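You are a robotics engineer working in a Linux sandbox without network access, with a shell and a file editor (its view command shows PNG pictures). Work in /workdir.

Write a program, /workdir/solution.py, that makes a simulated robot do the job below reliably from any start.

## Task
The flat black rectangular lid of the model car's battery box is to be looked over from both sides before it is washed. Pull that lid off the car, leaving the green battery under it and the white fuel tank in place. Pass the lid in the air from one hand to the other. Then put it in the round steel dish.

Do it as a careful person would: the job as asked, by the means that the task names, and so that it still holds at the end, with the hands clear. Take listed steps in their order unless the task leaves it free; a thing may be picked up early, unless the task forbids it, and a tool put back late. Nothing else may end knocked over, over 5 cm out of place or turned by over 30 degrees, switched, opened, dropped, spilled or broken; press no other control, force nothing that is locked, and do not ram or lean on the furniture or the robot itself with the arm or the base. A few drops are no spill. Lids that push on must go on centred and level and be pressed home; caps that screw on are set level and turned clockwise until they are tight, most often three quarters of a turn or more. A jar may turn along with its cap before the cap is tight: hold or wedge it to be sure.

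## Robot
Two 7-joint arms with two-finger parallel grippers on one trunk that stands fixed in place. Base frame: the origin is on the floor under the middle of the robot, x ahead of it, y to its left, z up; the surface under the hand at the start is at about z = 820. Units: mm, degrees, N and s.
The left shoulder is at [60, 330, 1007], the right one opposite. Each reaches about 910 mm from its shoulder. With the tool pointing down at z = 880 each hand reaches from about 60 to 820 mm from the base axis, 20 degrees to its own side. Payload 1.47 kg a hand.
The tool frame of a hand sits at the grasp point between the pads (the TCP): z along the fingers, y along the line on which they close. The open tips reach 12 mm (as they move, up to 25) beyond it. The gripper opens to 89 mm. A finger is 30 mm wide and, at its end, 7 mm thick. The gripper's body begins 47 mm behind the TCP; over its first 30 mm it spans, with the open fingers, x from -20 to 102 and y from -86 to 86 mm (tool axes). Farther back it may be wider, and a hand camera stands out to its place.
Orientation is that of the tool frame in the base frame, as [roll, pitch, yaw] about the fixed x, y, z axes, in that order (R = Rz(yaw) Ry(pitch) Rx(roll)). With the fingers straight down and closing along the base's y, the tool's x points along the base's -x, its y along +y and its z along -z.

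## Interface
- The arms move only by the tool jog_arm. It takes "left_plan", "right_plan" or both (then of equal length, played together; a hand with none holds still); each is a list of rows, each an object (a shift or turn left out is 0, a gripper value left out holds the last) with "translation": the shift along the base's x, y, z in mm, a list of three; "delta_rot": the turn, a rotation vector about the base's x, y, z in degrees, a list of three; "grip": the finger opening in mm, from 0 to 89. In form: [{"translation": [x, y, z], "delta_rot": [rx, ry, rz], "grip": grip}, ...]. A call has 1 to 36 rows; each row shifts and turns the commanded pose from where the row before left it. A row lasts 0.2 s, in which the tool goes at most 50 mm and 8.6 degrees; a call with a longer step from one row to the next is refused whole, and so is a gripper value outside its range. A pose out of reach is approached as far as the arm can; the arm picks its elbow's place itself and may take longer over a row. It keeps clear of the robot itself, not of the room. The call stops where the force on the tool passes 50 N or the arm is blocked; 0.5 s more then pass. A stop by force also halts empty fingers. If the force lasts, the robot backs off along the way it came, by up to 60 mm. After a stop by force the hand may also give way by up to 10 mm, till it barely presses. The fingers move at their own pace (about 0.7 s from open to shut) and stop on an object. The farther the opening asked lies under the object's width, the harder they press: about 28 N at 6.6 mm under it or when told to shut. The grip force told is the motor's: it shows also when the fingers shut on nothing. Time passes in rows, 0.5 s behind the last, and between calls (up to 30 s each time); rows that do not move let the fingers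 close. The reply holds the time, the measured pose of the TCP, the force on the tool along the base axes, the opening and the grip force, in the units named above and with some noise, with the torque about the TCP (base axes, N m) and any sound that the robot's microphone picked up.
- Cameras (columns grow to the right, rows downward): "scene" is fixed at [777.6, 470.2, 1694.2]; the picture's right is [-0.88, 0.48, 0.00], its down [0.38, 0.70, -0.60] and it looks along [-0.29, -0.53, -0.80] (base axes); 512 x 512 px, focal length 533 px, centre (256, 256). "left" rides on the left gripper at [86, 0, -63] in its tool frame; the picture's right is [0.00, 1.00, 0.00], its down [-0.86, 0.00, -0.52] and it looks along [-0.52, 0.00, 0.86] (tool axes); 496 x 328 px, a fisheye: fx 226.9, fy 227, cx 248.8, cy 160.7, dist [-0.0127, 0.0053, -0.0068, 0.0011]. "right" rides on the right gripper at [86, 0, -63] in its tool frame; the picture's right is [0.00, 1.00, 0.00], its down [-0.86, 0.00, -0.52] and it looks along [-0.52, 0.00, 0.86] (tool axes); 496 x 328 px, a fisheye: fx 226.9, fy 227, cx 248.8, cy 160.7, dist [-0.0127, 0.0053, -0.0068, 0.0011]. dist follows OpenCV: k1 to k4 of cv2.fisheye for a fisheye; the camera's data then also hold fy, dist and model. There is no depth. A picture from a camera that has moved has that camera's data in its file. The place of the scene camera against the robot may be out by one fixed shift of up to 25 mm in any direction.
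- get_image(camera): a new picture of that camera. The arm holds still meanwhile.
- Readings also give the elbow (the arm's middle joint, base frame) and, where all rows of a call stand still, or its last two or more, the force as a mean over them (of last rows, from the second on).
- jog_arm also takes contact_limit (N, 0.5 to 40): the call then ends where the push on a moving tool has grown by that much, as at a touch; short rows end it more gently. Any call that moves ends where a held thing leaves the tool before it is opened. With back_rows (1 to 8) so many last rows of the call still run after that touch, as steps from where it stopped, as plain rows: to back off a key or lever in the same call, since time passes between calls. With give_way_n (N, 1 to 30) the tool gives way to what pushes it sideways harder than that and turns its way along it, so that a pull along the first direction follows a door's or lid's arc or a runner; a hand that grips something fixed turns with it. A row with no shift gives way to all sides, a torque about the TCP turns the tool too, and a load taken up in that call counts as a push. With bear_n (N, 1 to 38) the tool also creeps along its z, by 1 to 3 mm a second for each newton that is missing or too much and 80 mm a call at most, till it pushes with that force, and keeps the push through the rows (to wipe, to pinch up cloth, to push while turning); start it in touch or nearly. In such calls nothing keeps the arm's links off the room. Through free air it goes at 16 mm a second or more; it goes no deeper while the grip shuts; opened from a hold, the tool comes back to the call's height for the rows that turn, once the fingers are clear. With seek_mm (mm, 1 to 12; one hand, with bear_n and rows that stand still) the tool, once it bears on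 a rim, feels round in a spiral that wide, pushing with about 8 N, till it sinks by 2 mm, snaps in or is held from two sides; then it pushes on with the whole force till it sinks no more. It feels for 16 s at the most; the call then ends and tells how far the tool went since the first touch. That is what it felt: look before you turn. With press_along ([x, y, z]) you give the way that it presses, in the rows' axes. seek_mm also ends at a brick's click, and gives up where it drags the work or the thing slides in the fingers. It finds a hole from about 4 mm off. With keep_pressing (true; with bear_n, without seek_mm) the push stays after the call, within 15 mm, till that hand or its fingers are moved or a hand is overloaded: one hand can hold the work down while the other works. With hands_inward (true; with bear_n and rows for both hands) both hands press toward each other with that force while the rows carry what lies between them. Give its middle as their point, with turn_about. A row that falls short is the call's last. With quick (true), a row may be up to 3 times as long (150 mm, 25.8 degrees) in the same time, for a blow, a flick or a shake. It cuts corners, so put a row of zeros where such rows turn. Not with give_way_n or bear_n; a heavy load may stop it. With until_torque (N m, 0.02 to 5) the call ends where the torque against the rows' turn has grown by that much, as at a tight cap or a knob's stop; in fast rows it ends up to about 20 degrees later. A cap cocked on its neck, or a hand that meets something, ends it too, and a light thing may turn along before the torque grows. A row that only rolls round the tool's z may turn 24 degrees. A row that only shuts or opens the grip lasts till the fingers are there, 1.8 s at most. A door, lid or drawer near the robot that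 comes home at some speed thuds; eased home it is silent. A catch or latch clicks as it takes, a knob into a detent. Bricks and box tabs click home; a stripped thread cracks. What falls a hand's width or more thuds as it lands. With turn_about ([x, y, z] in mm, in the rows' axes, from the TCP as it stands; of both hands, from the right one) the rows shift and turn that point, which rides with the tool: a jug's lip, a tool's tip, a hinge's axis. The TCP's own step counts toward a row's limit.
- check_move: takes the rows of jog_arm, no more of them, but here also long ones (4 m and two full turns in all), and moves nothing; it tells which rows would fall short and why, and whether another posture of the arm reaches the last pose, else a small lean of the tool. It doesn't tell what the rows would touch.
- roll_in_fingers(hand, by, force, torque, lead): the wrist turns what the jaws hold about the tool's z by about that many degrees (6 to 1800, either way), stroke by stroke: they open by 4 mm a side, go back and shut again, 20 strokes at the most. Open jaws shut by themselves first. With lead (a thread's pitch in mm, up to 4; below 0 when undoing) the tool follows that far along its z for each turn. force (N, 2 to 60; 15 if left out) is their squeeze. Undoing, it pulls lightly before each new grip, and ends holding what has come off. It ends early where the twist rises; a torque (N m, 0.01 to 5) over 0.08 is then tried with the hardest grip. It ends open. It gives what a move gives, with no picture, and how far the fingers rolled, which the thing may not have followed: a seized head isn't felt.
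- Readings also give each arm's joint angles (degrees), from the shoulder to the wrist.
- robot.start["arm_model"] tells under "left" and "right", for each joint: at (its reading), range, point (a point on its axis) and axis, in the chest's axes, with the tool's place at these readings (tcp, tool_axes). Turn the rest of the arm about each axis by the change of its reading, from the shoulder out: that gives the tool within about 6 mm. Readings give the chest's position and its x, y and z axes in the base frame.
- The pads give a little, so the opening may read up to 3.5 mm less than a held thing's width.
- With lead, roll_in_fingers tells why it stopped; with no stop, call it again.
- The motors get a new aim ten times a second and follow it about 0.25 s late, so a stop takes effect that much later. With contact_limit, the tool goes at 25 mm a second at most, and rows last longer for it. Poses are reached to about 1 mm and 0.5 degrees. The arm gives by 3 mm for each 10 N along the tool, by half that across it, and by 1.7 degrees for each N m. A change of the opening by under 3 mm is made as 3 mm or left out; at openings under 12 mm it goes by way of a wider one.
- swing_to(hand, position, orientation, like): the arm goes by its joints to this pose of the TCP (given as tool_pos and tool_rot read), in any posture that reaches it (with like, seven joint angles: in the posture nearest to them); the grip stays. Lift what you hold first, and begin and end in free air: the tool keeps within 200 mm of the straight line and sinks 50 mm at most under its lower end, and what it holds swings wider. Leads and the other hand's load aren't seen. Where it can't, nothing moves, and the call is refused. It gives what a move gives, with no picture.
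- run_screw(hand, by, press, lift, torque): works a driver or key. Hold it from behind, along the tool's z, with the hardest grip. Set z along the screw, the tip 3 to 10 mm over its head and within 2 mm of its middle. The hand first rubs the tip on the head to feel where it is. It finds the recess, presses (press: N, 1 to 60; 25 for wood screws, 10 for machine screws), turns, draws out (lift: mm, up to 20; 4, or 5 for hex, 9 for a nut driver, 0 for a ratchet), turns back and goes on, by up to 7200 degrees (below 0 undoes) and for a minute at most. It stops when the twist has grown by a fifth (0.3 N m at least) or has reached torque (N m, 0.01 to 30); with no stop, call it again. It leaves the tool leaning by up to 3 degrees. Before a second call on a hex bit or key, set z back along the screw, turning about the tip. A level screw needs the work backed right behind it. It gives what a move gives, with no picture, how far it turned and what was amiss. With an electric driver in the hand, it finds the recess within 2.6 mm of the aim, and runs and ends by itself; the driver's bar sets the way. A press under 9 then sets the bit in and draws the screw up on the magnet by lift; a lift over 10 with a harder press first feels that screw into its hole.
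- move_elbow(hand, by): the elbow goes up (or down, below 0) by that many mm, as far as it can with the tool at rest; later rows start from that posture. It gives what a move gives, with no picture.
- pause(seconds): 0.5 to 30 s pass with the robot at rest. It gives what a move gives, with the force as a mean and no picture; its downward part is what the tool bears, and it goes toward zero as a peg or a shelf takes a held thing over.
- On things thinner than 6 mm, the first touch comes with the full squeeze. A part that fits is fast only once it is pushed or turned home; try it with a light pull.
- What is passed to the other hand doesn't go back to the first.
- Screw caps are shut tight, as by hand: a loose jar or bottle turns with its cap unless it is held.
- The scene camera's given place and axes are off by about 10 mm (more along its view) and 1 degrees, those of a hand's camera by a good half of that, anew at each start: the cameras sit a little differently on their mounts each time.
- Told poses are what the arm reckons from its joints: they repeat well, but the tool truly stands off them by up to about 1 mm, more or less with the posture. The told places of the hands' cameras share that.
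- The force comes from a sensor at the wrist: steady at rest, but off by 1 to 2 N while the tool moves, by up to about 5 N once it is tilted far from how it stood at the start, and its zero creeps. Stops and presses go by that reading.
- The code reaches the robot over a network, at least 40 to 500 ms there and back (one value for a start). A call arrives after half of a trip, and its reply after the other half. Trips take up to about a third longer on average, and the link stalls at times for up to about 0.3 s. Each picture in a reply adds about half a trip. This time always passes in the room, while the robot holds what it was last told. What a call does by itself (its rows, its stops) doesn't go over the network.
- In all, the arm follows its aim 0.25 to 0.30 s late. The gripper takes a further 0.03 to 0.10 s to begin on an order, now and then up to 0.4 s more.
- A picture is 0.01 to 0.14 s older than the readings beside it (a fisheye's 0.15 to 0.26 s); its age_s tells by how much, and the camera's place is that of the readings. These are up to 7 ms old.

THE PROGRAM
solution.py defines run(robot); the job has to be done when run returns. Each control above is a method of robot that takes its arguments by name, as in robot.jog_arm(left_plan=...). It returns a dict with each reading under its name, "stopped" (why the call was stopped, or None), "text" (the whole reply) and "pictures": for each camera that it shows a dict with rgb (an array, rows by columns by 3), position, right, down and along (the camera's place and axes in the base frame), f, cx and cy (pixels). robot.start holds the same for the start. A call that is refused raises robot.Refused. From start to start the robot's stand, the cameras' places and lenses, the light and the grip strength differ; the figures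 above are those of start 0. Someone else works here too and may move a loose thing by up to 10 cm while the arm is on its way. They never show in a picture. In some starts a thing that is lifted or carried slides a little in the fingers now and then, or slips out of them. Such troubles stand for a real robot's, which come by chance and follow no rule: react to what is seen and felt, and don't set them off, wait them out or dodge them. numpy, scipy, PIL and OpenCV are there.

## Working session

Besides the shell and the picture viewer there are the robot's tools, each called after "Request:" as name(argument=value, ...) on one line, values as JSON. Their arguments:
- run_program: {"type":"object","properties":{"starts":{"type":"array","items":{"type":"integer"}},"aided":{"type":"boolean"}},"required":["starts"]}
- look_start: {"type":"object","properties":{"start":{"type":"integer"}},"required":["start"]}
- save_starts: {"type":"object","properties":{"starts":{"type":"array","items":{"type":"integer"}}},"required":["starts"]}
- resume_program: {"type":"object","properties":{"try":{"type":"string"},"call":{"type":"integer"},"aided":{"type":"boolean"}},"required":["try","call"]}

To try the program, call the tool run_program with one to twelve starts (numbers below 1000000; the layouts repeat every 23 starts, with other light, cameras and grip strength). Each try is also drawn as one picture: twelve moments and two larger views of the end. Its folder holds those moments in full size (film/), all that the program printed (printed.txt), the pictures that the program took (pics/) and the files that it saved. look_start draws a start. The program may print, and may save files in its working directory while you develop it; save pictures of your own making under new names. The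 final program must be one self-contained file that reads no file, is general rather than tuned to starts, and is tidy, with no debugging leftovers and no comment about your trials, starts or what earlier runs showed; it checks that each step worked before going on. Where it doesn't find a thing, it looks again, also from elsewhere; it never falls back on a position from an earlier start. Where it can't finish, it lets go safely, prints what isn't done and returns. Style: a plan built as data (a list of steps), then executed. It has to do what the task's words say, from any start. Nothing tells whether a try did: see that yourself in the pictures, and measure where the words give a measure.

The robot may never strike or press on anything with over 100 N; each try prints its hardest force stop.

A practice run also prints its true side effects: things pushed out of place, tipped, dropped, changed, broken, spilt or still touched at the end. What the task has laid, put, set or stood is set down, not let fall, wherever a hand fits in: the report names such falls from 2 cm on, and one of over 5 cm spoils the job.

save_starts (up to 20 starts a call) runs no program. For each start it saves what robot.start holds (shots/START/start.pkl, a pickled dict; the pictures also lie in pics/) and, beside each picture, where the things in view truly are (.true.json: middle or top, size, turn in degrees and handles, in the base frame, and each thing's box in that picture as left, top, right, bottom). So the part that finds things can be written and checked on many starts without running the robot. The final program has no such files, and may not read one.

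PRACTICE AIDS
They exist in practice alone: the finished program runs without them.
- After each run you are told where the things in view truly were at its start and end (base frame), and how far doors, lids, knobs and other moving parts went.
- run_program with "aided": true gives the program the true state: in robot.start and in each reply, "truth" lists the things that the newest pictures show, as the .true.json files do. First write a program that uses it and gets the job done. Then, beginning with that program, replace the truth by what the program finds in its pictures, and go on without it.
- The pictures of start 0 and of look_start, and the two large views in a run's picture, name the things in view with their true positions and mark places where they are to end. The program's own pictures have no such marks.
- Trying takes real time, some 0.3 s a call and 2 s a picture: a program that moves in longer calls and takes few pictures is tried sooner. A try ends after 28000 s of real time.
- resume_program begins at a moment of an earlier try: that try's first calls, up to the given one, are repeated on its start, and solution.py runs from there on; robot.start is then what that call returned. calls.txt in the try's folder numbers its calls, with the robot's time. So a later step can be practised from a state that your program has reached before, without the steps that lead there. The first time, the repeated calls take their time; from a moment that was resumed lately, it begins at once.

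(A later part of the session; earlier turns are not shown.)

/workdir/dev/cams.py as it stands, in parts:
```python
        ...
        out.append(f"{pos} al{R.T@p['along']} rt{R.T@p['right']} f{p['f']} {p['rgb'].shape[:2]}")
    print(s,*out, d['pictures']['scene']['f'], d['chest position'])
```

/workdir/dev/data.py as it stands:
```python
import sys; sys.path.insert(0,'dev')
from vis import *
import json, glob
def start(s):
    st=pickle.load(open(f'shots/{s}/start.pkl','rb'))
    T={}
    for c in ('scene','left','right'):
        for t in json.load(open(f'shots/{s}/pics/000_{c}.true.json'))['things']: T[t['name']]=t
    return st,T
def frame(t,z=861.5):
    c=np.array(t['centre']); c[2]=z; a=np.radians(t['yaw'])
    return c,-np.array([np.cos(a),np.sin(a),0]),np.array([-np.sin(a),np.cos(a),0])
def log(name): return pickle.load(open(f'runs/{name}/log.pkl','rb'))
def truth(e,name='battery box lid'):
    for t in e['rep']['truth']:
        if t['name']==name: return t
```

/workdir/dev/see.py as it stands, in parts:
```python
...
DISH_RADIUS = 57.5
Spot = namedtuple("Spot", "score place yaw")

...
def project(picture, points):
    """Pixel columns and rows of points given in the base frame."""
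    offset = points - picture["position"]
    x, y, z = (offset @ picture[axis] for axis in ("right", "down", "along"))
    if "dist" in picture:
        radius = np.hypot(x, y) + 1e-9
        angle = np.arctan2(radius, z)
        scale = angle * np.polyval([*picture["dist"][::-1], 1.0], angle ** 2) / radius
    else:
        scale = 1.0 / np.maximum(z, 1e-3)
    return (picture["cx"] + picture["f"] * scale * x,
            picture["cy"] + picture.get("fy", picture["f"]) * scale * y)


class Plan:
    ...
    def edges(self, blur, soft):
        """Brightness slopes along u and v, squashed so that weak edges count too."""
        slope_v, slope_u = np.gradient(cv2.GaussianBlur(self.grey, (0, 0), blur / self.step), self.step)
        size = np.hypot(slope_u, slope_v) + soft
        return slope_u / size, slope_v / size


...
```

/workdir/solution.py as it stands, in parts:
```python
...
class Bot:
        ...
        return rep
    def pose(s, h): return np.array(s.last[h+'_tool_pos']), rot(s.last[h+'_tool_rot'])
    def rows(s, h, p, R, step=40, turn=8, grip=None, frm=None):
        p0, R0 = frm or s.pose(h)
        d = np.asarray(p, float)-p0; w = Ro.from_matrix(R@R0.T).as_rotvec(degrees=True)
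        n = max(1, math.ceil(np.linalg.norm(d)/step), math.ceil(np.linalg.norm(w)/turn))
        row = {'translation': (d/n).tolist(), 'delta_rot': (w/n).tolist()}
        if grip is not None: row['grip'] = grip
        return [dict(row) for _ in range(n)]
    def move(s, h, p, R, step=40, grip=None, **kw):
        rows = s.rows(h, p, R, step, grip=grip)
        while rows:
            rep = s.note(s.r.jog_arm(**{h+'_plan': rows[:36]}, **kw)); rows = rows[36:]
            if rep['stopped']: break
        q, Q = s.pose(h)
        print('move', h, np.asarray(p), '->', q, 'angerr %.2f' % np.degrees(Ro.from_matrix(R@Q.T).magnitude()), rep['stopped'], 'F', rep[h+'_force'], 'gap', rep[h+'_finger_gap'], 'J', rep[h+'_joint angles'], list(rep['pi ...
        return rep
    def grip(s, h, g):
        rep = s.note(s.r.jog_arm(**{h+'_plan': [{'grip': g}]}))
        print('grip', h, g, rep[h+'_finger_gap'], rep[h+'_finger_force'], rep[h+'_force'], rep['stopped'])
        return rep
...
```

View /workdir/view/a.png

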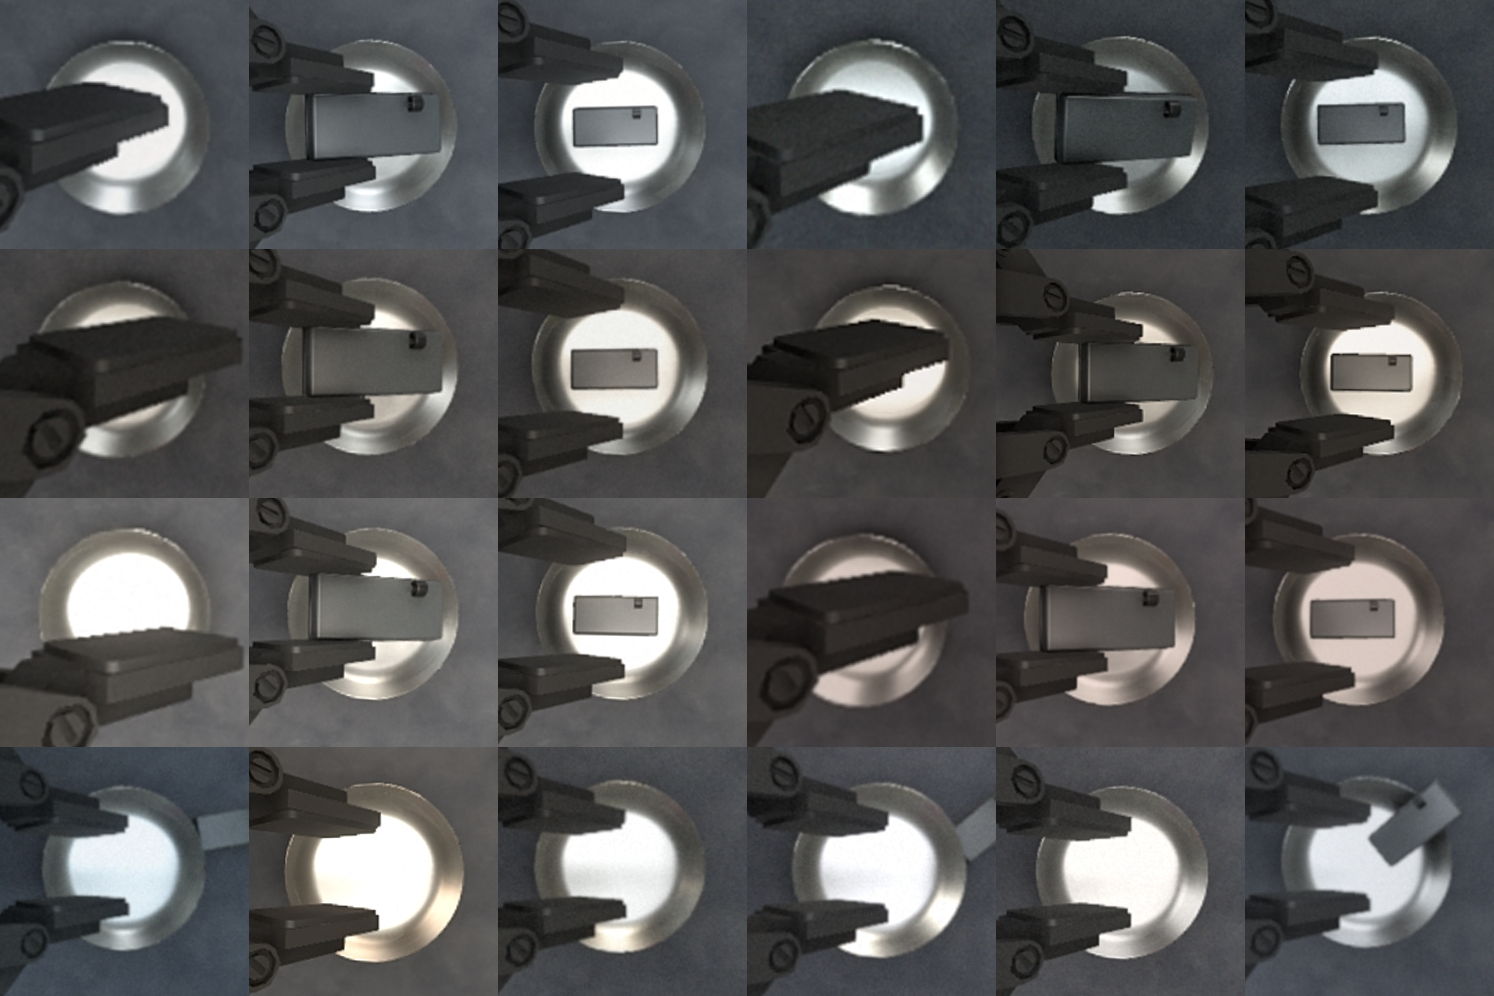

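```bash
cd /workdir; cat > dev/main.py <<'E'
"""Pull the battery box lid off the model car, pass it from the left hand to the right,
and set it down in the steel dish.  Units are mm, degrees and N, in the base frame."""

import math
from collections import namedtuple

import cv2
import numpy as np
from scipy.spatial.transform import Rotation

UP = np.array([0.0, 0.0, 1.0])

# Heights
TABLE = 820.0
DISH_RIM = TABLE + 25
SEAT = TABLE + 41.5            # top of the lid while it is on the battery box
CARRY = TABLE + 62             # top of the lid while it is carried
PASS = TABLE + 90              # top of the lid while it is passed on
CLEAR = TABLE + 145            # TCP with the fingers over everything on the car

# Sizes.  On the lid, u runs toward the car's front and v toward the tank.
DISH_RADIUS = 57.5
LID_HEIGHT = 8.0
NUB = (15.5, -9.0)             # u, v of the small stud on the lid
SHIFT = 17.0                   # how far the lid must leave the tank to let a finger in
END = 18.0                     # u of a grip on the lid's sides
TIP = 25.0                     # how far the nearly shut fingers reach beyond the TCP

WORK_AREA = np.array([560.0, 0.0, TABLE])
SETBACKS_ALLOWED = 10

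Spot = namedtuple("Spot", "score place yaw")
Template = namedtuple("Template", "rate margin enough")
Grip = namedtuple("Grip", "opening least most")
Step = namedtuple("Step", "name action remedy")

BY_NUB = Grip(opening=17, least=4, most=10)
BY_SIDES = Grip(opening=39, least=24, most=32)


class Setback(Exception):
    """A step did not have the result that it should have."""


def axes(yaw):
    """Level unit vectors: along the heading, and to the right of it."""
    c, s = math.cos(math.radians(yaw)), math.sin(math.radians(yaw))
    return np.array([c, s, 0.0]), np.array([s, -c, 0.0])


def at_height(point, z):
    return np.array([point[0], point[1], z])


def apart(a, b):
    return math.hypot(a[0] - b[0], a[1] - b[1])


def turn_between(a, b, period):
    return (b - a + period / 2) % period - period / 2


def spread(middle, half, step):
    return middle + np.arange(-half, half + step / 2, step)


# ---------------------------------------------------------------- seeing

def project(picture, points):
    """Pixel columns and rows of points of the room."""
    offset = points - picture["position"]
    x, y, z = (offset @ picture[axis] for axis in ("right", "down", "along"))
    if "dist" in picture:
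        radius = np.hypot(x, y) + 1e-9
        angle = np.arctan2(radius, z)
        scale = angle * np.polyval([*picture["dist"][::-1], 1.0], angle ** 2) / radius
    else:
        scale = 1.0 / np.maximum(z, 1e-3)
    return (picture["cx"] + picture["f"] * scale * x,
            picture["cy"] + picture.get("fy", picture["f"]) * scale * y)


def balanced(picture):
    """The picture with its usual colour, that of the table, scaled to 1."""
    rgb = picture["rgb"].astype(np.float32) + 12
    lit = rgb.sum(axis=2) >= np.percentile(rgb.sum(axis=2), 20)
    return dict(picture, rgb=rgb / np.median(rgb[lit], axis=0))


class TopView:
    """A picture redrawn on a level plane, with u along a heading and v to the right of it.
    Its methods give one value for each place within reach of the centre."""

    def __init__(self, picture, centre, yaw, reach, margin, step):
        half = round(reach / step)
        self.step, self.margin, self.count = step, round(margin / step), 2 * half + 1
        ticks = np.arange(-half - self.margin, half + self.margin + 1) * step
        u, v = axes(yaw)
        points = centre + ticks[None, :, None] * u + ticks[:, None, None] * v
        columns, rows = (pixels.astype(np.float32) for pixels in project(picture, points))
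        self.red, self.green, self.blue = cv2.split(cv2.remap(
            picture["rgb"], columns, rows, cv2.INTER_LINEAR, borderMode=cv2.BORDER_REPLICATE))
        self.grey = np.log((self.red + self.green + self.blue) / 3)
        self.places = self.at(points, 0, 0)

    def at(self, layer, u, v):
        column, row = self.margin + round(u / self.step), self.margin + round(v / self.step)
        return layer[row:row + self.count, column:column + self.count]

    def mean(self, layer, u0, u1, v0, v1):
        size = tuple(2 * int(side / self.step / 2) + 1 for side in (u1 - u0, v1 - v0))
        return self.at(cv2.blur(layer, size), (u0 + u1) / 2, (v0 + v1) / 2)

    def brighter(self, box, other, full):
        """From -1 to 1: how much brighter one box is than the other."""
        return np.tanh((self.mean(self.grey, *box) - self.mean(self.grey, *other)) / full)

    def slopes(self, half_full):
        """Brightness slopes along u and v, squashed so that weak edges count too."""
        along_v, along_u = np.gradient(cv2.GaussianBlur(self.grey, (0, 0), 0.8), self.step)
        size = np.hypot(along_u, along_v) + half_full
        return along_u / size, along_v / size


def rate_car(view):
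    """The white tank beside the lid, the dark front end, and the blue bumper ahead."""
    blue = np.clip(2.5 * (np.minimum(view.green, view.blue) - view.red), 0, 1)
    white = np.log(np.minimum(np.minimum(view.red, view.green), view.blue))
    bow = [(150, 175, -40, 10), (160, 185, 10, 70), (150, 175, 70, 120)]
    bumper = (np.mean([view.mean(blue, *box) for box in bow], axis=0)
              - np.maximum(view.mean(blue, 70, 130, -15, 95), view.mean(blue, 205, 235, -15, 95)))
    tank = (view.mean(white, -25, 25, 16, 44)
            - np.maximum(view.mean(white, -25, 25, -14, 8), view.mean(white, 45, 130, 0, 65)))
    return np.sqrt(np.clip(bumper, 0, None) * np.clip(tank, 0, None))


def rate_nub(view):
    """The nub shows as a dark square on the lid."""
    nub = (12.5, 19, -12, -6)
    return (view.brighter((5, 11, -12, -6), nub, 0.4) + view.brighter((21, 27, -12, -6), nub, 0.4)) / 2


def rate_seated_lid(view):
    """The white edge of the tank along the lid, the shadows at its ends, and its nub."""
    flange = sum(view.brighter((u, u + 16, 14, 17), (u, u + 16, 11, 14), 0.8) for u in (-26, -8, 10))
    ends = (view.brighter((27, 30, -11, 10), (30, 33, -11, 10), 0.4)
            + view.brighter((-30, -27, -11, 10), (-33, -30, -11, 10), 0.4))
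    return flange / 6 + ends / 8 + rate_nub(view) / 4


def rate_loose_lid(view):
    """A plain rectangle of the lid's size that is not the green battery."""
    along_u, along_v = (np.abs(slope) for slope in view.slopes(0.02))
    outline = [view.mean(along_v - along_u, -27, 27, v - 1, v + 1) for v in (-13.5, 13.5)]
    outline += [view.mean(along_u - along_v, u - 1, u + 1, -11, 11) for u in (-30, 30)]
    green = np.clip(np.log(view.green / np.maximum(view.red, view.blue)), 0, None)
    marks = view.mean((along_u + along_v) / 2 + green, -26, 26, -9, 9)
    return (np.mean(outline, axis=0) + np.min(outline, axis=0)) / 2 - marks


def rate_finger_room(view):
    """How bare the places are where two fingers would stand beside the lid's u end."""
    busy = np.hypot(*view.slopes(0.15))
    patches = [view.mean(busy, u - 5, u + 5, v - 5, v + 5)
               for u in (END - 10, END, END + 10) for v in (-25, 25)]
    return 1 - np.max(patches, axis=0)


def rate_dish(view):
    """A round rim of the dish's size with something bright inside."""
    along_u, along_v = view.slopes(0.02)
    ways = [axes(angle)[0][:2] for angle in range(0, 360, 5)]
    rim = np.mean([-c * view.at(along_u, DISH_RADIUS * c, DISH_RADIUS * s)
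                   - s * view.at(along_v, DISH_RADIUS * c, DISH_RADIUS * s) for c, s in ways], axis=0)
    bright = view.mean(np.clip(2 * view.grey - 0.6, 0, 1), -38, 38, -38, 38)
    return rim * np.clip(bright / 0.12, 0, 1)


CAR = Template(rate_car, margin=240, enough=0.45)
SEATED_LID = Template(rate_seated_lid, margin=36, enough=0.45)
LOOSE_LID = Template(rate_loose_lid, margin=34, enough=0.2)
LID_NUB = Template(rate_nub, margin=30, enough=0.25)
FINGER_ROOM = Template(rate_finger_room, margin=36, enough=0.7)
DISH = Template(rate_dish, margin=64, enough=0.35)


def search(picture, template, centre, reach, step, yaws=(0,), rises=(0,)):
    """The spot within reach of the centre that fits the template best."""
    best = Spot(-np.inf, centre, 0.0)
    for rise in rises:
        for yaw in yaws:
            view = TopView(picture, centre + rise * UP, yaw, reach, template.margin, step)
            scores = template.rate(view)
            index = np.unravel_index(np.argmax(scores), scores.shape)
            if scores[index] > best.score:
                best = Spot(float(scores[index]), view.places[index], float(yaw))
    return best


def middle_of(first, second, template):
    """One spot from two opposite views, in which the camera's mounting errors cancel."""
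    turn = turn_between(first.yaw, second.yaw, 180)
    score = min(first.score, second.score)
    if score < template.enough or apart(first.place, second.place) > 35 or abs(turn) > 8:
        return None
    return Spot(score, (first.place + second.place) / 2, first.yaw + turn / 2)


# ---------------------------------------------------------------- moving

def orientation(yaw, lean):
    """Fingers down with the camera behind the heading, then leaned by a rotation vector."""
    return (Rotation.from_rotvec(lean, degrees=True)
            * Rotation.from_euler("xyz", [180, 0, 180 + yaw], degrees=True))


class Hand:
    """One arm with its gripper and camera."""

    def __init__(self, robot, name, side):
        self.robot, self.name, self.reading = robot, name, robot.start
        self.shoulder = np.array(robot.start["chest position"]) + [60, 330 * side, 0]
        self.middle_yaw = 150 * side        # the wrist turns 180 degrees either way from here
        self.home = np.array([330, 260 * side, TABLE + 260])
        self.grip = None                    # how the lid is held, if it is
        self.lid_in_tool = np.zeros(3)

    @property
    def position(self):
        return np.array(self.reading[self.name + "_tool_pos"])

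    @property
    def rotation(self):
        return Rotation.from_euler("xyz", self.reading[self.name + "_tool_rot"], degrees=True)

    @property
    def gap(self):
        return self.reading[self.name + "_finger_gap"]

    @property
    def lid(self):
        """Where the middle of the held lid's top is."""
        return self.position + self.rotation.apply(self.lid_in_tool)

    def within_wrist_range(self, yaw):
        return self.middle_yaw + np.clip(turn_between(self.middle_yaw, yaw, 360), -176, 176)

    def stance(self):
        """The yaw and the lean that the tool has now."""
        across = np.cross(-UP, self.rotation.apply(UP))
        lean = np.degrees(across / np.sinc(math.asin(min(np.linalg.norm(across), 1.0)) / np.pi))
        upright = Rotation.from_rotvec(-lean, degrees=True) * self.rotation
        yaw = upright.as_euler("xyz", degrees=True)[2] - 180
        return self.middle_yaw + turn_between(self.middle_yaw, yaw, 360), lean

    def lean_to_reach(self, point):
        """The least outward lean of the tool with which the arm reaches a point."""
        outward = at_height(point - self.shoulder, 0)
        outward /= np.linalg.norm(outward)
        for angle in range(0, 40, 2):
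            lean = angle * np.cross(outward, UP)
            wrist = point + Rotation.from_rotvec(lean, degrees=True).apply(247 * UP - 76 * outward)
            if np.linalg.norm(wrist - self.shoulder) < 632:
                break
        return lean

    def play(self, rows, **options):
        """Runs the rows and tells why they were stopped, if they were."""
        for first in range(0, len(rows), 36):
            self.reading = self.robot.jog_arm(**{self.name + "_plan": rows[first:first + 36]}, **options)
            if self.reading["stopped"]:
                break
        if self.grip and not self.grip.least < self.gap < self.grip.most:
            self.grip = None
            raise Setback(f"the lid left the {self.name} hand")
        return self.reading["stopped"]

    def go(self, point, yaw=None, lean=None, pace=40, opening=None):
        """Moves straight to a point, at so many mm a row; what is left out stays as it is."""
        yaw_now, lean_now = self.stance()
        turn = 0 if yaw is None else self.within_wrist_range(yaw) - yaw_now
        tilt = np.zeros(3) if lean is None else np.asarray(lean) - lean_now
        shift = point - self.position
        count = math.ceil(max(np.linalg.norm(shift) / pace, (abs(turn) + np.linalg.norm(tilt)) / 8, 1))
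        path = [orientation(yaw_now + turn * part, lean_now + tilt * part) for part in np.linspace(0, 1, count + 1)]
        rows = [{"translation": (shift / count).tolist(),
                 "delta_rot": (after * before.inv()).as_rotvec(degrees=True).tolist()}
                for before, after in zip(path, path[1:])]
        if opening is not None:
            rows = [dict(row, grip=opening) for row in rows]
        stopped = self.play(rows)
        if stopped or np.linalg.norm(point - self.position) > 8:
            raise Setback(f"the {self.name} hand did not get where it should ({stopped})")

    def feel(self, shift, limit=3, pace=1.2):
        """Moves slowly by a shift and tells whether it met something on the way."""
        count = math.ceil(np.linalg.norm(shift) / pace)
        return bool(self.play([{"translation": (shift / count).tolist()}] * count, contact_limit=limit))

    def rise_to(self, z):
        if self.position[2] < z - 1:
            self.go(at_height(self.position, z), pace=20)

    def carry(self, place, yaw=None, lean=None, pace=25):
        """Moves the held lid to a place."""
        rotation = self.rotation if yaw is None else orientation(yaw, lean)
        self.go(place - rotation.apply(self.lid_in_tool), yaw, lean, pace)

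    def take(self, grip, lid):
        """Shuts the fingers on the lid, which lies at the given place."""
        self.play([{"grip": 0}])
        if not grip.least < self.gap < grip.most:
            found = self.gap
            self.play([{"grip": grip.opening}])
            raise Setback(f"the {self.name} fingers shut to {found} mm, which is not the lid")
        self.grip = grip
        self.lid_in_tool = self.rotation.inv().apply(lid - self.position)

    def release(self):
        grip, self.grip = self.grip, None
        self.play([{"grip": grip.opening}])

    def look(self):
        self.play([{}])
        return balanced(self.robot.get_image(camera=self.name)["pictures"][self.name])

    def look_from(self, point, yaw):
        self.go(point, yaw, self.lean_to_reach(point), opening=89)
        return self.look()


# ---------------------------------------------------------------- the job

class Job:
    """The hands, and what is known so far."""

    def __init__(self, robot):
        self.robot = robot
        self.left, self.right = Hand(robot, "left", 1), Hand(robot, "right", -1)
        self.hand = self.left       # the hand in charge of the lid
        self.seat = None            # the lid's spot on the car
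        self.lid = None             # where the lid lay when it was last seen or let go
        self.sides_free = False     # whether fingers fit beside the lid's u end
        self.dish = None

    def pictures_of_table(self):
        """Ever more pictures of the work area: from where the cameras are, then from elsewhere."""
        for camera in ("left", "right", "scene"):
            yield balanced(self.robot.get_image(camera=camera)["pictures"][camera])
        hand = self.right if self.left.grip else self.left
        hand.rise_to(CLEAR)
        for x, y in ((600, 250), (650, 0), (450, 0)):
            yield hand.look_from(np.array([x, y if hand is self.left else -y, TABLE + 280]), 0)
        hand.go(hand.home)

    def find(self, name, template, z, step, yaws=(0,)):
        for picture in self.pictures_of_table():
            spot = search(picture, template, at_height(WORK_AREA, z), 330, step, yaws)
            if spot.score >= template.enough:
                return spot
        raise Setback(f"the {name} is not to be seen")


def find_car(job):
    job.seat = job.find("car", CAR, SEAT, 5, range(0, 360, 6))


def find_dish(job):
    job.dish = job.find("dish", DISH, DISH_RIM, 2.5).place


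def measure_lid(job):
    """Looks at the seated lid from above, then closely from both ends."""
    hand, rough = job.left, job.seat

    def locate(picture, guess, reach, swing):
        spot = search(picture, SEATED_LID, guess.place, reach, 1, spread(guess.yaw, swing, 3))
        return search(picture, SEATED_LID, spot.place, 3, 1 / 3, spread(spot.yaw, 3, 0.5))

    hand.rise_to(CLEAR)
    rough = locate(hand.look_from(at_height(rough.place, CLEAR + 20), rough.yaw), rough, 130, 24)
    if rough.score < SEATED_LID.enough:
        raise Setback("the lid is not where the car was seen")
    over = rough.place + NUB[1] * axes(rough.yaw)[1] + 62 * UP
    hand.go(at_height(over, CLEAR), lean=hand.lean_to_reach(at_height(over, CLEAR)))
    spots = [locate(hand.look_from(over, rough.yaw + turn), rough, 30, 6) for turn in (0, 180)]
    lid = middle_of(*spots, SEATED_LID)
    if lid is None:
        raise Setback("the two views of the lid do not agree")
    job.seat = job.lid = lid


def take_by_nub(hand, lid):
    u, v = axes(lid.yaw)
    nub = lid.place + NUB[0] * u + NUB[1] * v
    hand.go(nub + (TIP + 24) * UP, lid.yaw + 180, np.zeros(3), opening=BY_NUB.opening)
    hand.go(nub + (TIP + 12) * UP, pace=6)
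    if not hand.feel(-22 * UP):
        raise Setback("the fingers did not meet the lid's top")
    hand.take(BY_NUB, at_height(lid.place, hand.position[2] - TIP))


def take_by_sides(hand, lid):
    end = lid.place + END * axes(lid.yaw)[0]
    hand.go(end + (TIP + 20) * UP, lid.yaw + 180, np.zeros(3), opening=BY_SIDES.opening)
    hand.go(end + (TIP + 8) * UP, pace=6)
    if hand.feel(-17 * UP):
        hand.go(hand.position + 0.3 * UP)
    hand.take(BY_SIDES, lid.place)
    hand.lid_in_tool[1] = 0


def pull_lid_off(job):
    """Pulls the lid up by its nub and rests it on the car, a finger's room from the tank."""
    if job.sides_free:
        return
    hand, seat = job.left, job.seat
    take_by_nub(hand, job.lid)
    hand.carry(hand.lid + 7 * UP, pace=2)
    hand.carry(at_height(seat.place - SHIFT * axes(seat.yaw)[1], hand.lid[2]), seat.yaw + 180, np.zeros(3), pace=5)
    if not hand.feel(-12 * UP, limit=2, pace=1):
        raise Setback("the lid found nothing to rest on")
    job.lid, job.sides_free = seat._replace(place=hand.lid - UP), True
    hand.release()
    hand.rise_to(job.lid.place[2] + TIP + 18)


def pick_lid_up(job):
    hand = job.hand
    (take_by_sides if job.sides_free else take_by_nub)(hand, job.lid)
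    hand.carry(at_height(hand.lid, max(CARRY, hand.lid[2] + 15)), pace=10)


def find_loose_lid(job):
    """Looks for the lid round where it last was, measures it, and chooses a grip."""
    hand = job.hand
    if hand.grip:
        return
    last = at_height(hand.lid, TABLE + LID_HEIGHT)
    hand.rise_to(CLEAR)
    heading = hand.middle_yaw + (120 if hand.stance()[0] > hand.middle_yaw else -120)
    for dx, dy in ((0, 0), (-90, 0), (0, -90), (0, 90), (90, 0)):
        centre = last + [dx, dy, 0]
        picture = hand.look_from(at_height(centre, CLEAR), heading)
        rough = search(picture, LOOSE_LID, centre, 90, 1, range(0, 180, 4), (0, 12, 24, 36))
        if rough.score < LOOSE_LID.enough:
            continue
        views = []
        for yaw in (heading + 180, heading):
            picture = hand.look_from(at_height(rough.place + 45 * axes(yaw)[0], CLEAR), yaw)
            views.append((picture, search(picture, LOOSE_LID, rough.place, 30, 0.7,
                                          spread(rough.yaw, 8, 1), spread(0, 12, 4))))
        lid = middle_of(views[0][1], views[1][1], LOOSE_LID)
        if lid:
            return choose_grip(job, lid, views)
    raise Setback("the lid is not to be seen")


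def choose_grip(job, lid, views):
    """Heads the lid toward an end with room beside it, or else toward its nub."""
    def best_end(template, reach):
        scores = {turn: np.mean([search(picture, template, spot.place, reach, 0.7, [lid.yaw + turn]).score
                                 for picture, spot in views]) for turn in (0, 180)}
        turn = max(scores, key=scores.get)
        return lid._replace(yaw=lid.yaw + turn, score=scores[turn])

    lid = lid._replace(place=at_height(lid.place, max(lid.place[2], TABLE + LID_HEIGHT)))
    roomy = best_end(FINGER_ROOM, 0)
    job.sides_free = roomy.score >= FINGER_ROOM.enough
    job.lid = roomy if job.sides_free else best_end(LID_NUB, 2)
    job.hand.go(at_height(lid.place, CLEAR), job.lid.yaw + 180, job.hand.lean_to_reach(at_height(lid.place, CLEAR)))


def meeting_place(job):
    return at_height(job.seat.place - 135 * axes(job.seat.yaw)[1], PASS)


GIVING = (270, np.array([-20.0, 0.0, 0.0]))
TAKING = (-90, np.array([45.0, 0.0, 0.0]))


def taking_point(lid):
    """The right TCP with its fingers round the free end of the lid that the left hand offers."""
    tips = lid + orientation(*GIVING).apply([-13, 0, 6])
    return tips - orientation(*TAKING).apply(TIP * UP)


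def make_right_ready(job):
    back = orientation(*TAKING).apply(-130 * UP)
    job.right.go(taking_point(meeting_place(job)) + back, *TAKING, opening=50)


def offer_lid(job):
    job.left.carry(at_height(meeting_place(job), max(job.left.lid[2], CARRY + 10)))
    make_right_ready(job)
    job.left.carry(meeting_place(job), *GIVING)


def pass_lid(job):
    left, right = job.left, job.right
    ahead = orientation(*TAKING).apply(UP)
    try:
        right.go(taking_point(left.lid) - 45 * ahead)
        if right.feel(taking_point(left.lid) - right.position, limit=4, pace=5):
            raise Setback("the right hand met something before it was round the lid")
        right.take(BY_SIDES, left.lid)
        left.release()
        left.go(left.position - left.rotation.apply(35 * UP), pace=12)
        right.play([{}])
    except Setback:
        if not right.grip:
            right.go(right.position - 130 * ahead, opening=50)
        raise
    job.hand = right


def park_left(job):
    job.left.rise_to(CLEAR + 20)
    job.left.go(job.left.home, job.left.middle_yaw + 60, np.zeros(3))


def bring_over_dish(job):
    """Follows the dish with the hand's camera until the lid hangs over its middle."""
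    hand = job.right
    for _ in range(4):
        hand.carry(at_height(job.dish, CARRY))
        picture = hand.look()
        spot = search(picture, DISH, at_height(job.dish, DISH_RIM), 130, 1.5, rises=spread(0, 12, 4))
        if spot.score < DISH.enough:
            find_dish(job)
            continue
        job.dish = spot.place
        if apart(job.dish, hand.lid) < 12:
            return
    raise Setback("the dish does not show under the lid")


def set_lid_down(job):
    hand = job.right
    hand.carry(at_height(job.dish, DISH_RIM + 22), pace=10)
    if not hand.feel(-42 * UP) or hand.lid[2] > DISH_RIM + 6:
        hand.carry(at_height(hand.lid, CARRY), pace=10)
        raise Setback("the lid did not meet the floor of the dish")
    hand.release()
    hand.rise_to(hand.position[2] + 70)


def check_lid_in_dish(job):
    picture = job.right.look()
    dish = search(picture, DISH, at_height(job.dish, DISH_RIM), 130, 1.5, rises=spread(0, 12, 4))
    lid = search(picture, LOOSE_LID, at_height(dish.place, TABLE + 12), 25, 1, range(0, 180, 4), spread(0, 12, 6))
    if dish.score < DISH.enough or lid.score < LOOSE_LID.enough:
        raise Setback("the lid does not show in the dish")


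def park_right(job):
    job.right.rise_to(CLEAR)
    job.right.go(job.right.home, job.right.middle_yaw + 60, np.zeros(3))


def pick_up_again(job):
    if not job.hand.grip:
        pick_lid_up(job)


def give_up(job):
    for hand in (job.left, job.right):
        try:
            if hand.grip:
                hand.feel(-(hand.lid[2] - TABLE) * UP, pace=2)
                hand.release()
            hand.rise_to(CLEAR + 20)
        except (Setback, job.robot.Refused) as trouble:
            print(f"While clearing the {hand.name} hand: {trouble}")


RETRIEVE = [find_loose_lid, pick_up_again]
PLAN = [
    Step("find the dish", find_dish, []),
    Step("find the car", find_car, []),
    Step("move the right hand aside", park_right, []),
    Step("measure the lid", measure_lid, [park_left, find_car]),
    Step("pull the lid off the car", pull_lid_off, [find_loose_lid]),
    Step("pick the lid up", pick_lid_up, [find_loose_lid]),
    Step("offer the lid to the right hand", offer_lid, [park_right, *RETRIEVE]),
    Step("pass the lid to the right hand", pass_lid, [park_right, *RETRIEVE, offer_lid]),
    Step("clear the left hand", park_left, []),
    Step("bring the lid over the dish", bring_over_dish, RETRIEVE),
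    Step("set the lid down in the dish", set_lid_down, [*RETRIEVE, bring_over_dish]),
    Step("check that the lid is in the dish", check_lid_in_dish, [*RETRIEVE, bring_over_dish, set_lid_down]),
    Step("clear the right hand", park_right, []),
]


def run(robot):
    job = Job(robot)
    setbacks = 0
    for index, step in enumerate(PLAN):
        actions = [step.action]
        while actions:
            try:
                actions.pop(0)(job)
            except (Setback, robot.Refused) as trouble:
                print(f"Trying to {step.name}: {trouble}")
                setbacks += 1
                if setbacks > SETBACKS_ALLOWED:
                    give_up(job)
                    print("Not done: " + "; ".join(left.name for left in PLAN[index:]))
                    return
                actions = [*step.remedy, step.action]
    print("Done: the lid lies in the dish.")
E
cat > dev/wrap.py <<'E'


# ======== dev logging ========
import pickle as _pk, contextlib as _cl, traceback as _tb, sys as _sys
_run = run; _search = search; _LOG = []; _OUT = []
def _say(*a): _OUT.append(' '.join(str(x) for x in a))
np.set_printoptions(precision=1, suppress=True, linewidth=200)
def search(picture, template, centre, reach, step, yaws=(0,), rises=(0,)):
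    r = _search(picture, template, centre, reach, step, yaws, rises)
    _say('  see', template.rate.__name__[5:], 'pic', len(_LOG)-1, '%.2f' % r.score, r.place, '%.1f' % r.yaw)
    return r
class _Proxy:
    def __init__(s, r): s.r = r; s.start = r.start; s.Refused = r.Refused; s.last = dict(r.start); s.T = {}; s.n = 0
    def _note(s, rep):
        s.last.update({k: v for k, v in rep.items() if k != 'pictures'}); s.n += 1
        for t in rep.get('truth') or []: s.T[t['name']] = t
        t = s.T.get('battery box lid'); d = s.T.get('steel parts dish')
        return ('lid %s %s %s' % (t['centre'], t['yaw'], t['tilt']) if t else '') + (' dish %s' % d['centre'][:2] if d else '')
    def jog_arm(s, **k):
        h = 'left' if 'left_plan' in k else 'right'
        if HOOK: HOOK(s, h, k)
        rep = s.r.jog_arm(**k); tr = s._note(rep); f = _sys._getframe(1); names = []
        while f and f.f_code.co_name != 'run': names.append(f.f_code.co_name); f = f.f_back
        _say(s.n, 't%.1f' % rep['clock'], '/'.join(names[::-1][:-1]), h[0], np.array(rep[h+'_tool_pos']), 'F', np.array(rep[h+'_force']), 'gap', rep[h+'_finger_gap'],
             'STOP '+rep['stopped'][rep['stopped'].find(':')+2:][:28] if rep['stopped'] else '', [l for l in rep['text'].split('\n') if 'heard' in l] or '', tr)
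        return rep
    def get_image(s, camera):
        rep = s.r.get_image(camera=camera); s._note(rep)
        _LOG.append({'tag': _sys._getframe(2).f_code.co_name, 'cam': camera, 'pic': rep['pictures'][camera], 'rep': dict(s.last, truth=list(s.T.values()))})
        return rep
HOOK = None
def run(robot):
    class W:
        def write(s, t):
            if t.strip(): _say('PRINT', t); _sys.__stdout__ and _real.write(t+'\n')
        def flush(s): pass
    _real = _sys.stdout
    try:
        with _cl.redirect_stdout(W()): _run(_Proxy(robot))
    except Exception: _say(_tb.format_exc()); print(_tb.format_exc())
    open('out.txt', 'w').write('\n'.join(_OUT)+'\n'); _pk.dump(_LOG, open('log.pkl', 'wb'))
E
cat > /tmp/b.py <<'E'
import sys,time; sys.path.insert(0,'dev')
from data import *
import main as m
for s in (1,3,4,5,6,8,9,11,12,13):
    out=f'{s}'
    for e in log(f'010_start{s}'):
        if e['tag'] in ('far','passed','over dish','end'):
            d=np.array([*truth(e,'steel parts dish')['centre'][:2],845.])
            r=m.search(m.balanced(e['pic']),m.DISH,d,130,1.5,rises=m.spread(0,12,4)); out+=f' {e["tag"]} {r.score:.2f} {(r.place-d)}'
    print(out)
for s in range(14,40,2):
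    st,T=start(s); d=np.array(T['steel parts dish']['centre']); out=str(s)
    for cam in ('left','right','scene'):
        r=m.search(m.balanced(st['pictures'][cam]),m.DISH,np.array([560,0,845.]),330,2.5); out+=f' {cam} {r.score:.2f} {(r.place-d)[:2]}'
    print(out)
E
python /tmp/b.py; cat dev/main.py dev/wrap.py > solution.py
```

```text
1 far 0.60 [-1.5  0.   8. ] passed 0.25 [0.  1.5 4. ] over dish 0.49 [ 0.  -1.5  4. ] end 0.53 [ 0. -3.  4.]
3 far 0.62 [ 4.5  7.5 12. ] passed 0.28 [130.5 -28.5  -4. ] over dish 0.66 [4.5 4.5 4. ] end 0.55 [4.5 4.5 4. ]
4 far 0.66 [-3.  -1.5 12. ] passed 0.40 [1.5 1.5 8. ] over dish 0.59 [-1.5  0.   8. ] end 0.61 [ 0.  -1.5 12. ]
5 far 0.51 [-7.5 -1.5 12. ] passed 0.27 [129.  36.  12.] over dish 0.56 [-6. -3.  8.] end 0.56 [-4.5 -3.  12. ]
6 far 0.49 [-3.   1.5  4. ] passed 0.40 [118.5 -43.5  -8. ] over dish 0.63 [ 0. -3.  4.] end 0.64 [ 0.  -1.5  4. ]
8 far 0.57 [-6.   4.5  4. ] passed 0.24 [40.5 -9.  12. ] over dish 0.72 [0.  1.5 0. ] end 0.69 [-1.5  3.   0. ]
9 far 0.49 [-7.5  1.5  8. ] passed 0.29 [   1.5 -112.5  -12. ] over dish 0.57 [-6.  -1.5  4. ] end 0.51 [-6.  -1.5  8. ]
11 far 0.45 [-9.   7.5  0. ] passed 0.28 [118.5  30.   12. ] over dish 0.67 [-4.5  6.   4. ] end 0.62 [-4.5  6.   4. ]
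12 far 0.59 [-3.  10.5 -4. ] passed 0.28 [112.5 -10.5  12. ] over dish 0.54 [-1.5  9.  -8. ] end 0.54 [-1.5  9.  -8. ]
13 far 0.57 [-4.5 -6.   8. ] passed 0.28 [130.5  37.5  12. ] over dish 0.62 [-3.  -7.5  4. ] end 0.63 [-3.  -7.5  4. ]
14 left 0.68 [5. 0.] right 0.65 [-2.5 -5. ] scene 0.63 [-2.5 27.5]
16 left 0.68 [ 2.5 -2.5] right 0.65 [-5. 10.] scene 0.48 [-30.  35.]
18 left 0.60 [  0. -20.] right 0.62 [0. 0.] scene 0.57 [7.5 0. ]
20 left 0.50 [  0. -15.] right 0.49 [7.5 0. ] scene 0.56 [ -7.5 -10. ]
22 left 0.61 [0.  2.5] right 0.58 [2.5 5. ] scene 0.56 [7.5 7.5]
24 left 0.64 [ 5.  -2.5] right 0.53 [-5.   2.5] scene 0.61 [-37.5 -17.5]
26 left 0.68 [-5. 10.] right 0.65 [-2.5  0. ] scene 0.48 [-12.5 -50. ]
28 left 0.71 [-15.    7.5] right 0.62 [-7.5 -5. ] scene 0.57 [-42.5  35. ]
30 left 0.69 [ 0.  -2.5] right 0.68 [-10.  -5.] scene 0.65 [  2.5 -12.5]
32 left 0.64 [0. 0.] right 0.61 [-7.5 -2.5] scene 0.60 [ 12.5 -15. ]
34 left 0.64 [2.5 2.5] right 0.59 [2.5 7.5] scene 0.49 [-15.   5.]
36 left 0.57 [5. 0.] right 0.48 [ 0.  -2.5] scene 0.59 [ -7.5 -10. ]
38 left 0.72 [-5.   2.5] right 0.59 [ 2.5 10. ] scene 0.76 [7.5 0. ]
```

Request:
run_program(starts=[19,20], aided=true)

```text
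start 19: the program ran to its end; ended at 94 s after 50 calls; force stops 0; side effects: none; picture: runs/013_start19/film.png
truly, at the start (base frame, mm): model car middle [741.0, 78.0, 880.0], turned -57.0 degrees; battery box lid middle [717.0, 60.0, 860.0], turned -57.0 degrees; steel parts dish middle [500.0, -50.0, 832.0], turned -90.0 degrees; front foam wheel middle [616.0, 123.0, 850.0], turned -57.0 degrees; clutch shoe middle [667.0, -54.0, 822.0], turned -51.0 degrees
truly, at the end (base frame, mm): model car middle [742.0, 77.0, 880.0], turned -57.0 degrees; battery box lid middle [499.0, -61.0, 831.0], turned -89.0 degrees; steel parts dish middle [500.0, -50.0, 832.0], turned -90.0 degrees; front foam wheel middle [617.0, 122.0, 850.0], turned -57.0 degrees; front left steering knuckle middle [625.0, 128.0, 850.0], turned to -0.1 degrees (shut -18.0, open 18.0); front left suspension arm middle [652.0, 138.0, 841.0], turned to -0.0 degrees (shut 0.0, open 4.0); front left tie rod middle [670.0, 118.0, 849.0], turned to 0.1 degrees (shut -20.0, open 20.0); nitro engine middle [702.0, -237.0, 865.0], turned -110.0 degrees
truly, parts that move: tank lid turns from 0 (shut) to 85 (open) degrees: -0 at the start, -0 to -0 on the way, -0 at the end; front belt pulley turns from 0 (shut) to 360 (open) degrees: 1.4 at the start, 1.4 to 4.8 on the way, 2.1 at the end; front left tie rod turns from -20 (shut) to 20 (open) degrees: 0 at the start, 0 to 0.1 on the way, 0.1 at the end; rear belt pulley turns from 0 (shut) to 360 (open) degrees: 1.9 at the start, 1.9 to 2.9 on the way, 2.9 at the end; front left steering knuckle turns from -18 (shut) to 18 (open) degrees: -0 at the start, -0.1 to -0 on the way, -0.1 at the end; front right tie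 rod turns from -20 (shut) to 20 (open) degrees: 0 at the start, 0 to 0 on the way, 0 at the end; front left suspension arm turns from 0 (shut) to 4 (open) degrees: -0 at the start, -0 to -0 on the way, -0 at the end; receiver switch slides from 0 (shut) to 6 (open) mm: 0 at the start, 0 to 0 on the way, 0 at the end
Done: the lid lies in the dish.

start 20: the program ran to its end; ended at 82 s after 49 calls; force stops 0; side effects: none; picture: runs/013_start20/film.png
truly, at the start (base frame, mm): model car middle [741.0, 78.0, 880.0], turned -57.0 degrees; battery box lid middle [717.0, 60.0, 860.0], turned -57.0 degrees; steel parts dish middle [500.0, -50.0, 832.0], turned -90.0 degrees; front foam wheel middle [616.0, 123.0, 850.0], turned -57.0 degrees; front left steering knuckle middle [624.0, 128.0, 850.0], turned to -0.0 degrees (shut -18.0, open 18.0); front left suspension arm middle [652.0, 139.0, 841.0], turned to -0.0 degrees (shut 0.0, open 4.0)
truly, at the end (base frame, mm): model car middle [742.0, 77.0, 880.0], turned -57.0 degrees; battery box lid middle [501.0, -57.0, 831.0], turned -90.0 degrees; steel parts dish middle [500.0, -50.0, 832.0], turned -90.0 degrees; front foam wheel middle [617.0, 122.0, 850.0], turned -57.0 degrees; front left steering knuckle middle [625.0, 128.0, 850.0], turned to -0.1 degrees (shut -18.0, open 18.0); front left suspension arm middle [652.0, 139.0, 841.0], turned to -0.0 degrees (shut 0.0, open 4.0); front left tie rod middle [670.0, 118.0, 849.0], turned to 0.1 degrees (shut -20.0, open 20.0); nitro engine middle [702.0, -237.0, 865.0], turned -110.0 degrees; front belt pulley middle [671.0, 87.0, 842.0], turned to 2.2 degrees (shut 0.0, open 360.0)
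truly, parts that move: front left steering knuckle turns from -18 (shut) to 18 (open) degrees: -0 at the start, -0.1 to -0 on the way, -0.1 at the end; front left suspension arm turns from 0 (shut) to 4 (open) degrees: -0 at the start, -0 to -0 on the way, -0 at the end; tank lid turns from 0 (shut) to 85 (open) degrees: -0 at the start, -0 to -0 on the way, -0 at the end; front belt pulley turns from 0 (shut) to 360 (open) degrees: 1.4 at the start, 1.3 to 2.6 on the way, 2.2 at the end; front left tie rod turns from -20 (shut) to 20 (open) degrees: 0 at the start, 0 to 0.1 on the way, 0.1 at the end; rear belt pulley turns from 0 (shut) to 360 (open) degrees: 1.9 at the start, 1.9 to 3.1 on the way, 3.1 at the end; brake lever turns from 0 (shut) to 25 (open) degrees: -0 at the start, -0 to -0 on the way, -0 at the end; front right tie rod turns from -20 (shut) to 20 (open) degrees: 0 at the start, 0 to 0 on the way, 0 at the end
Done: the lid lies in the dish.
```

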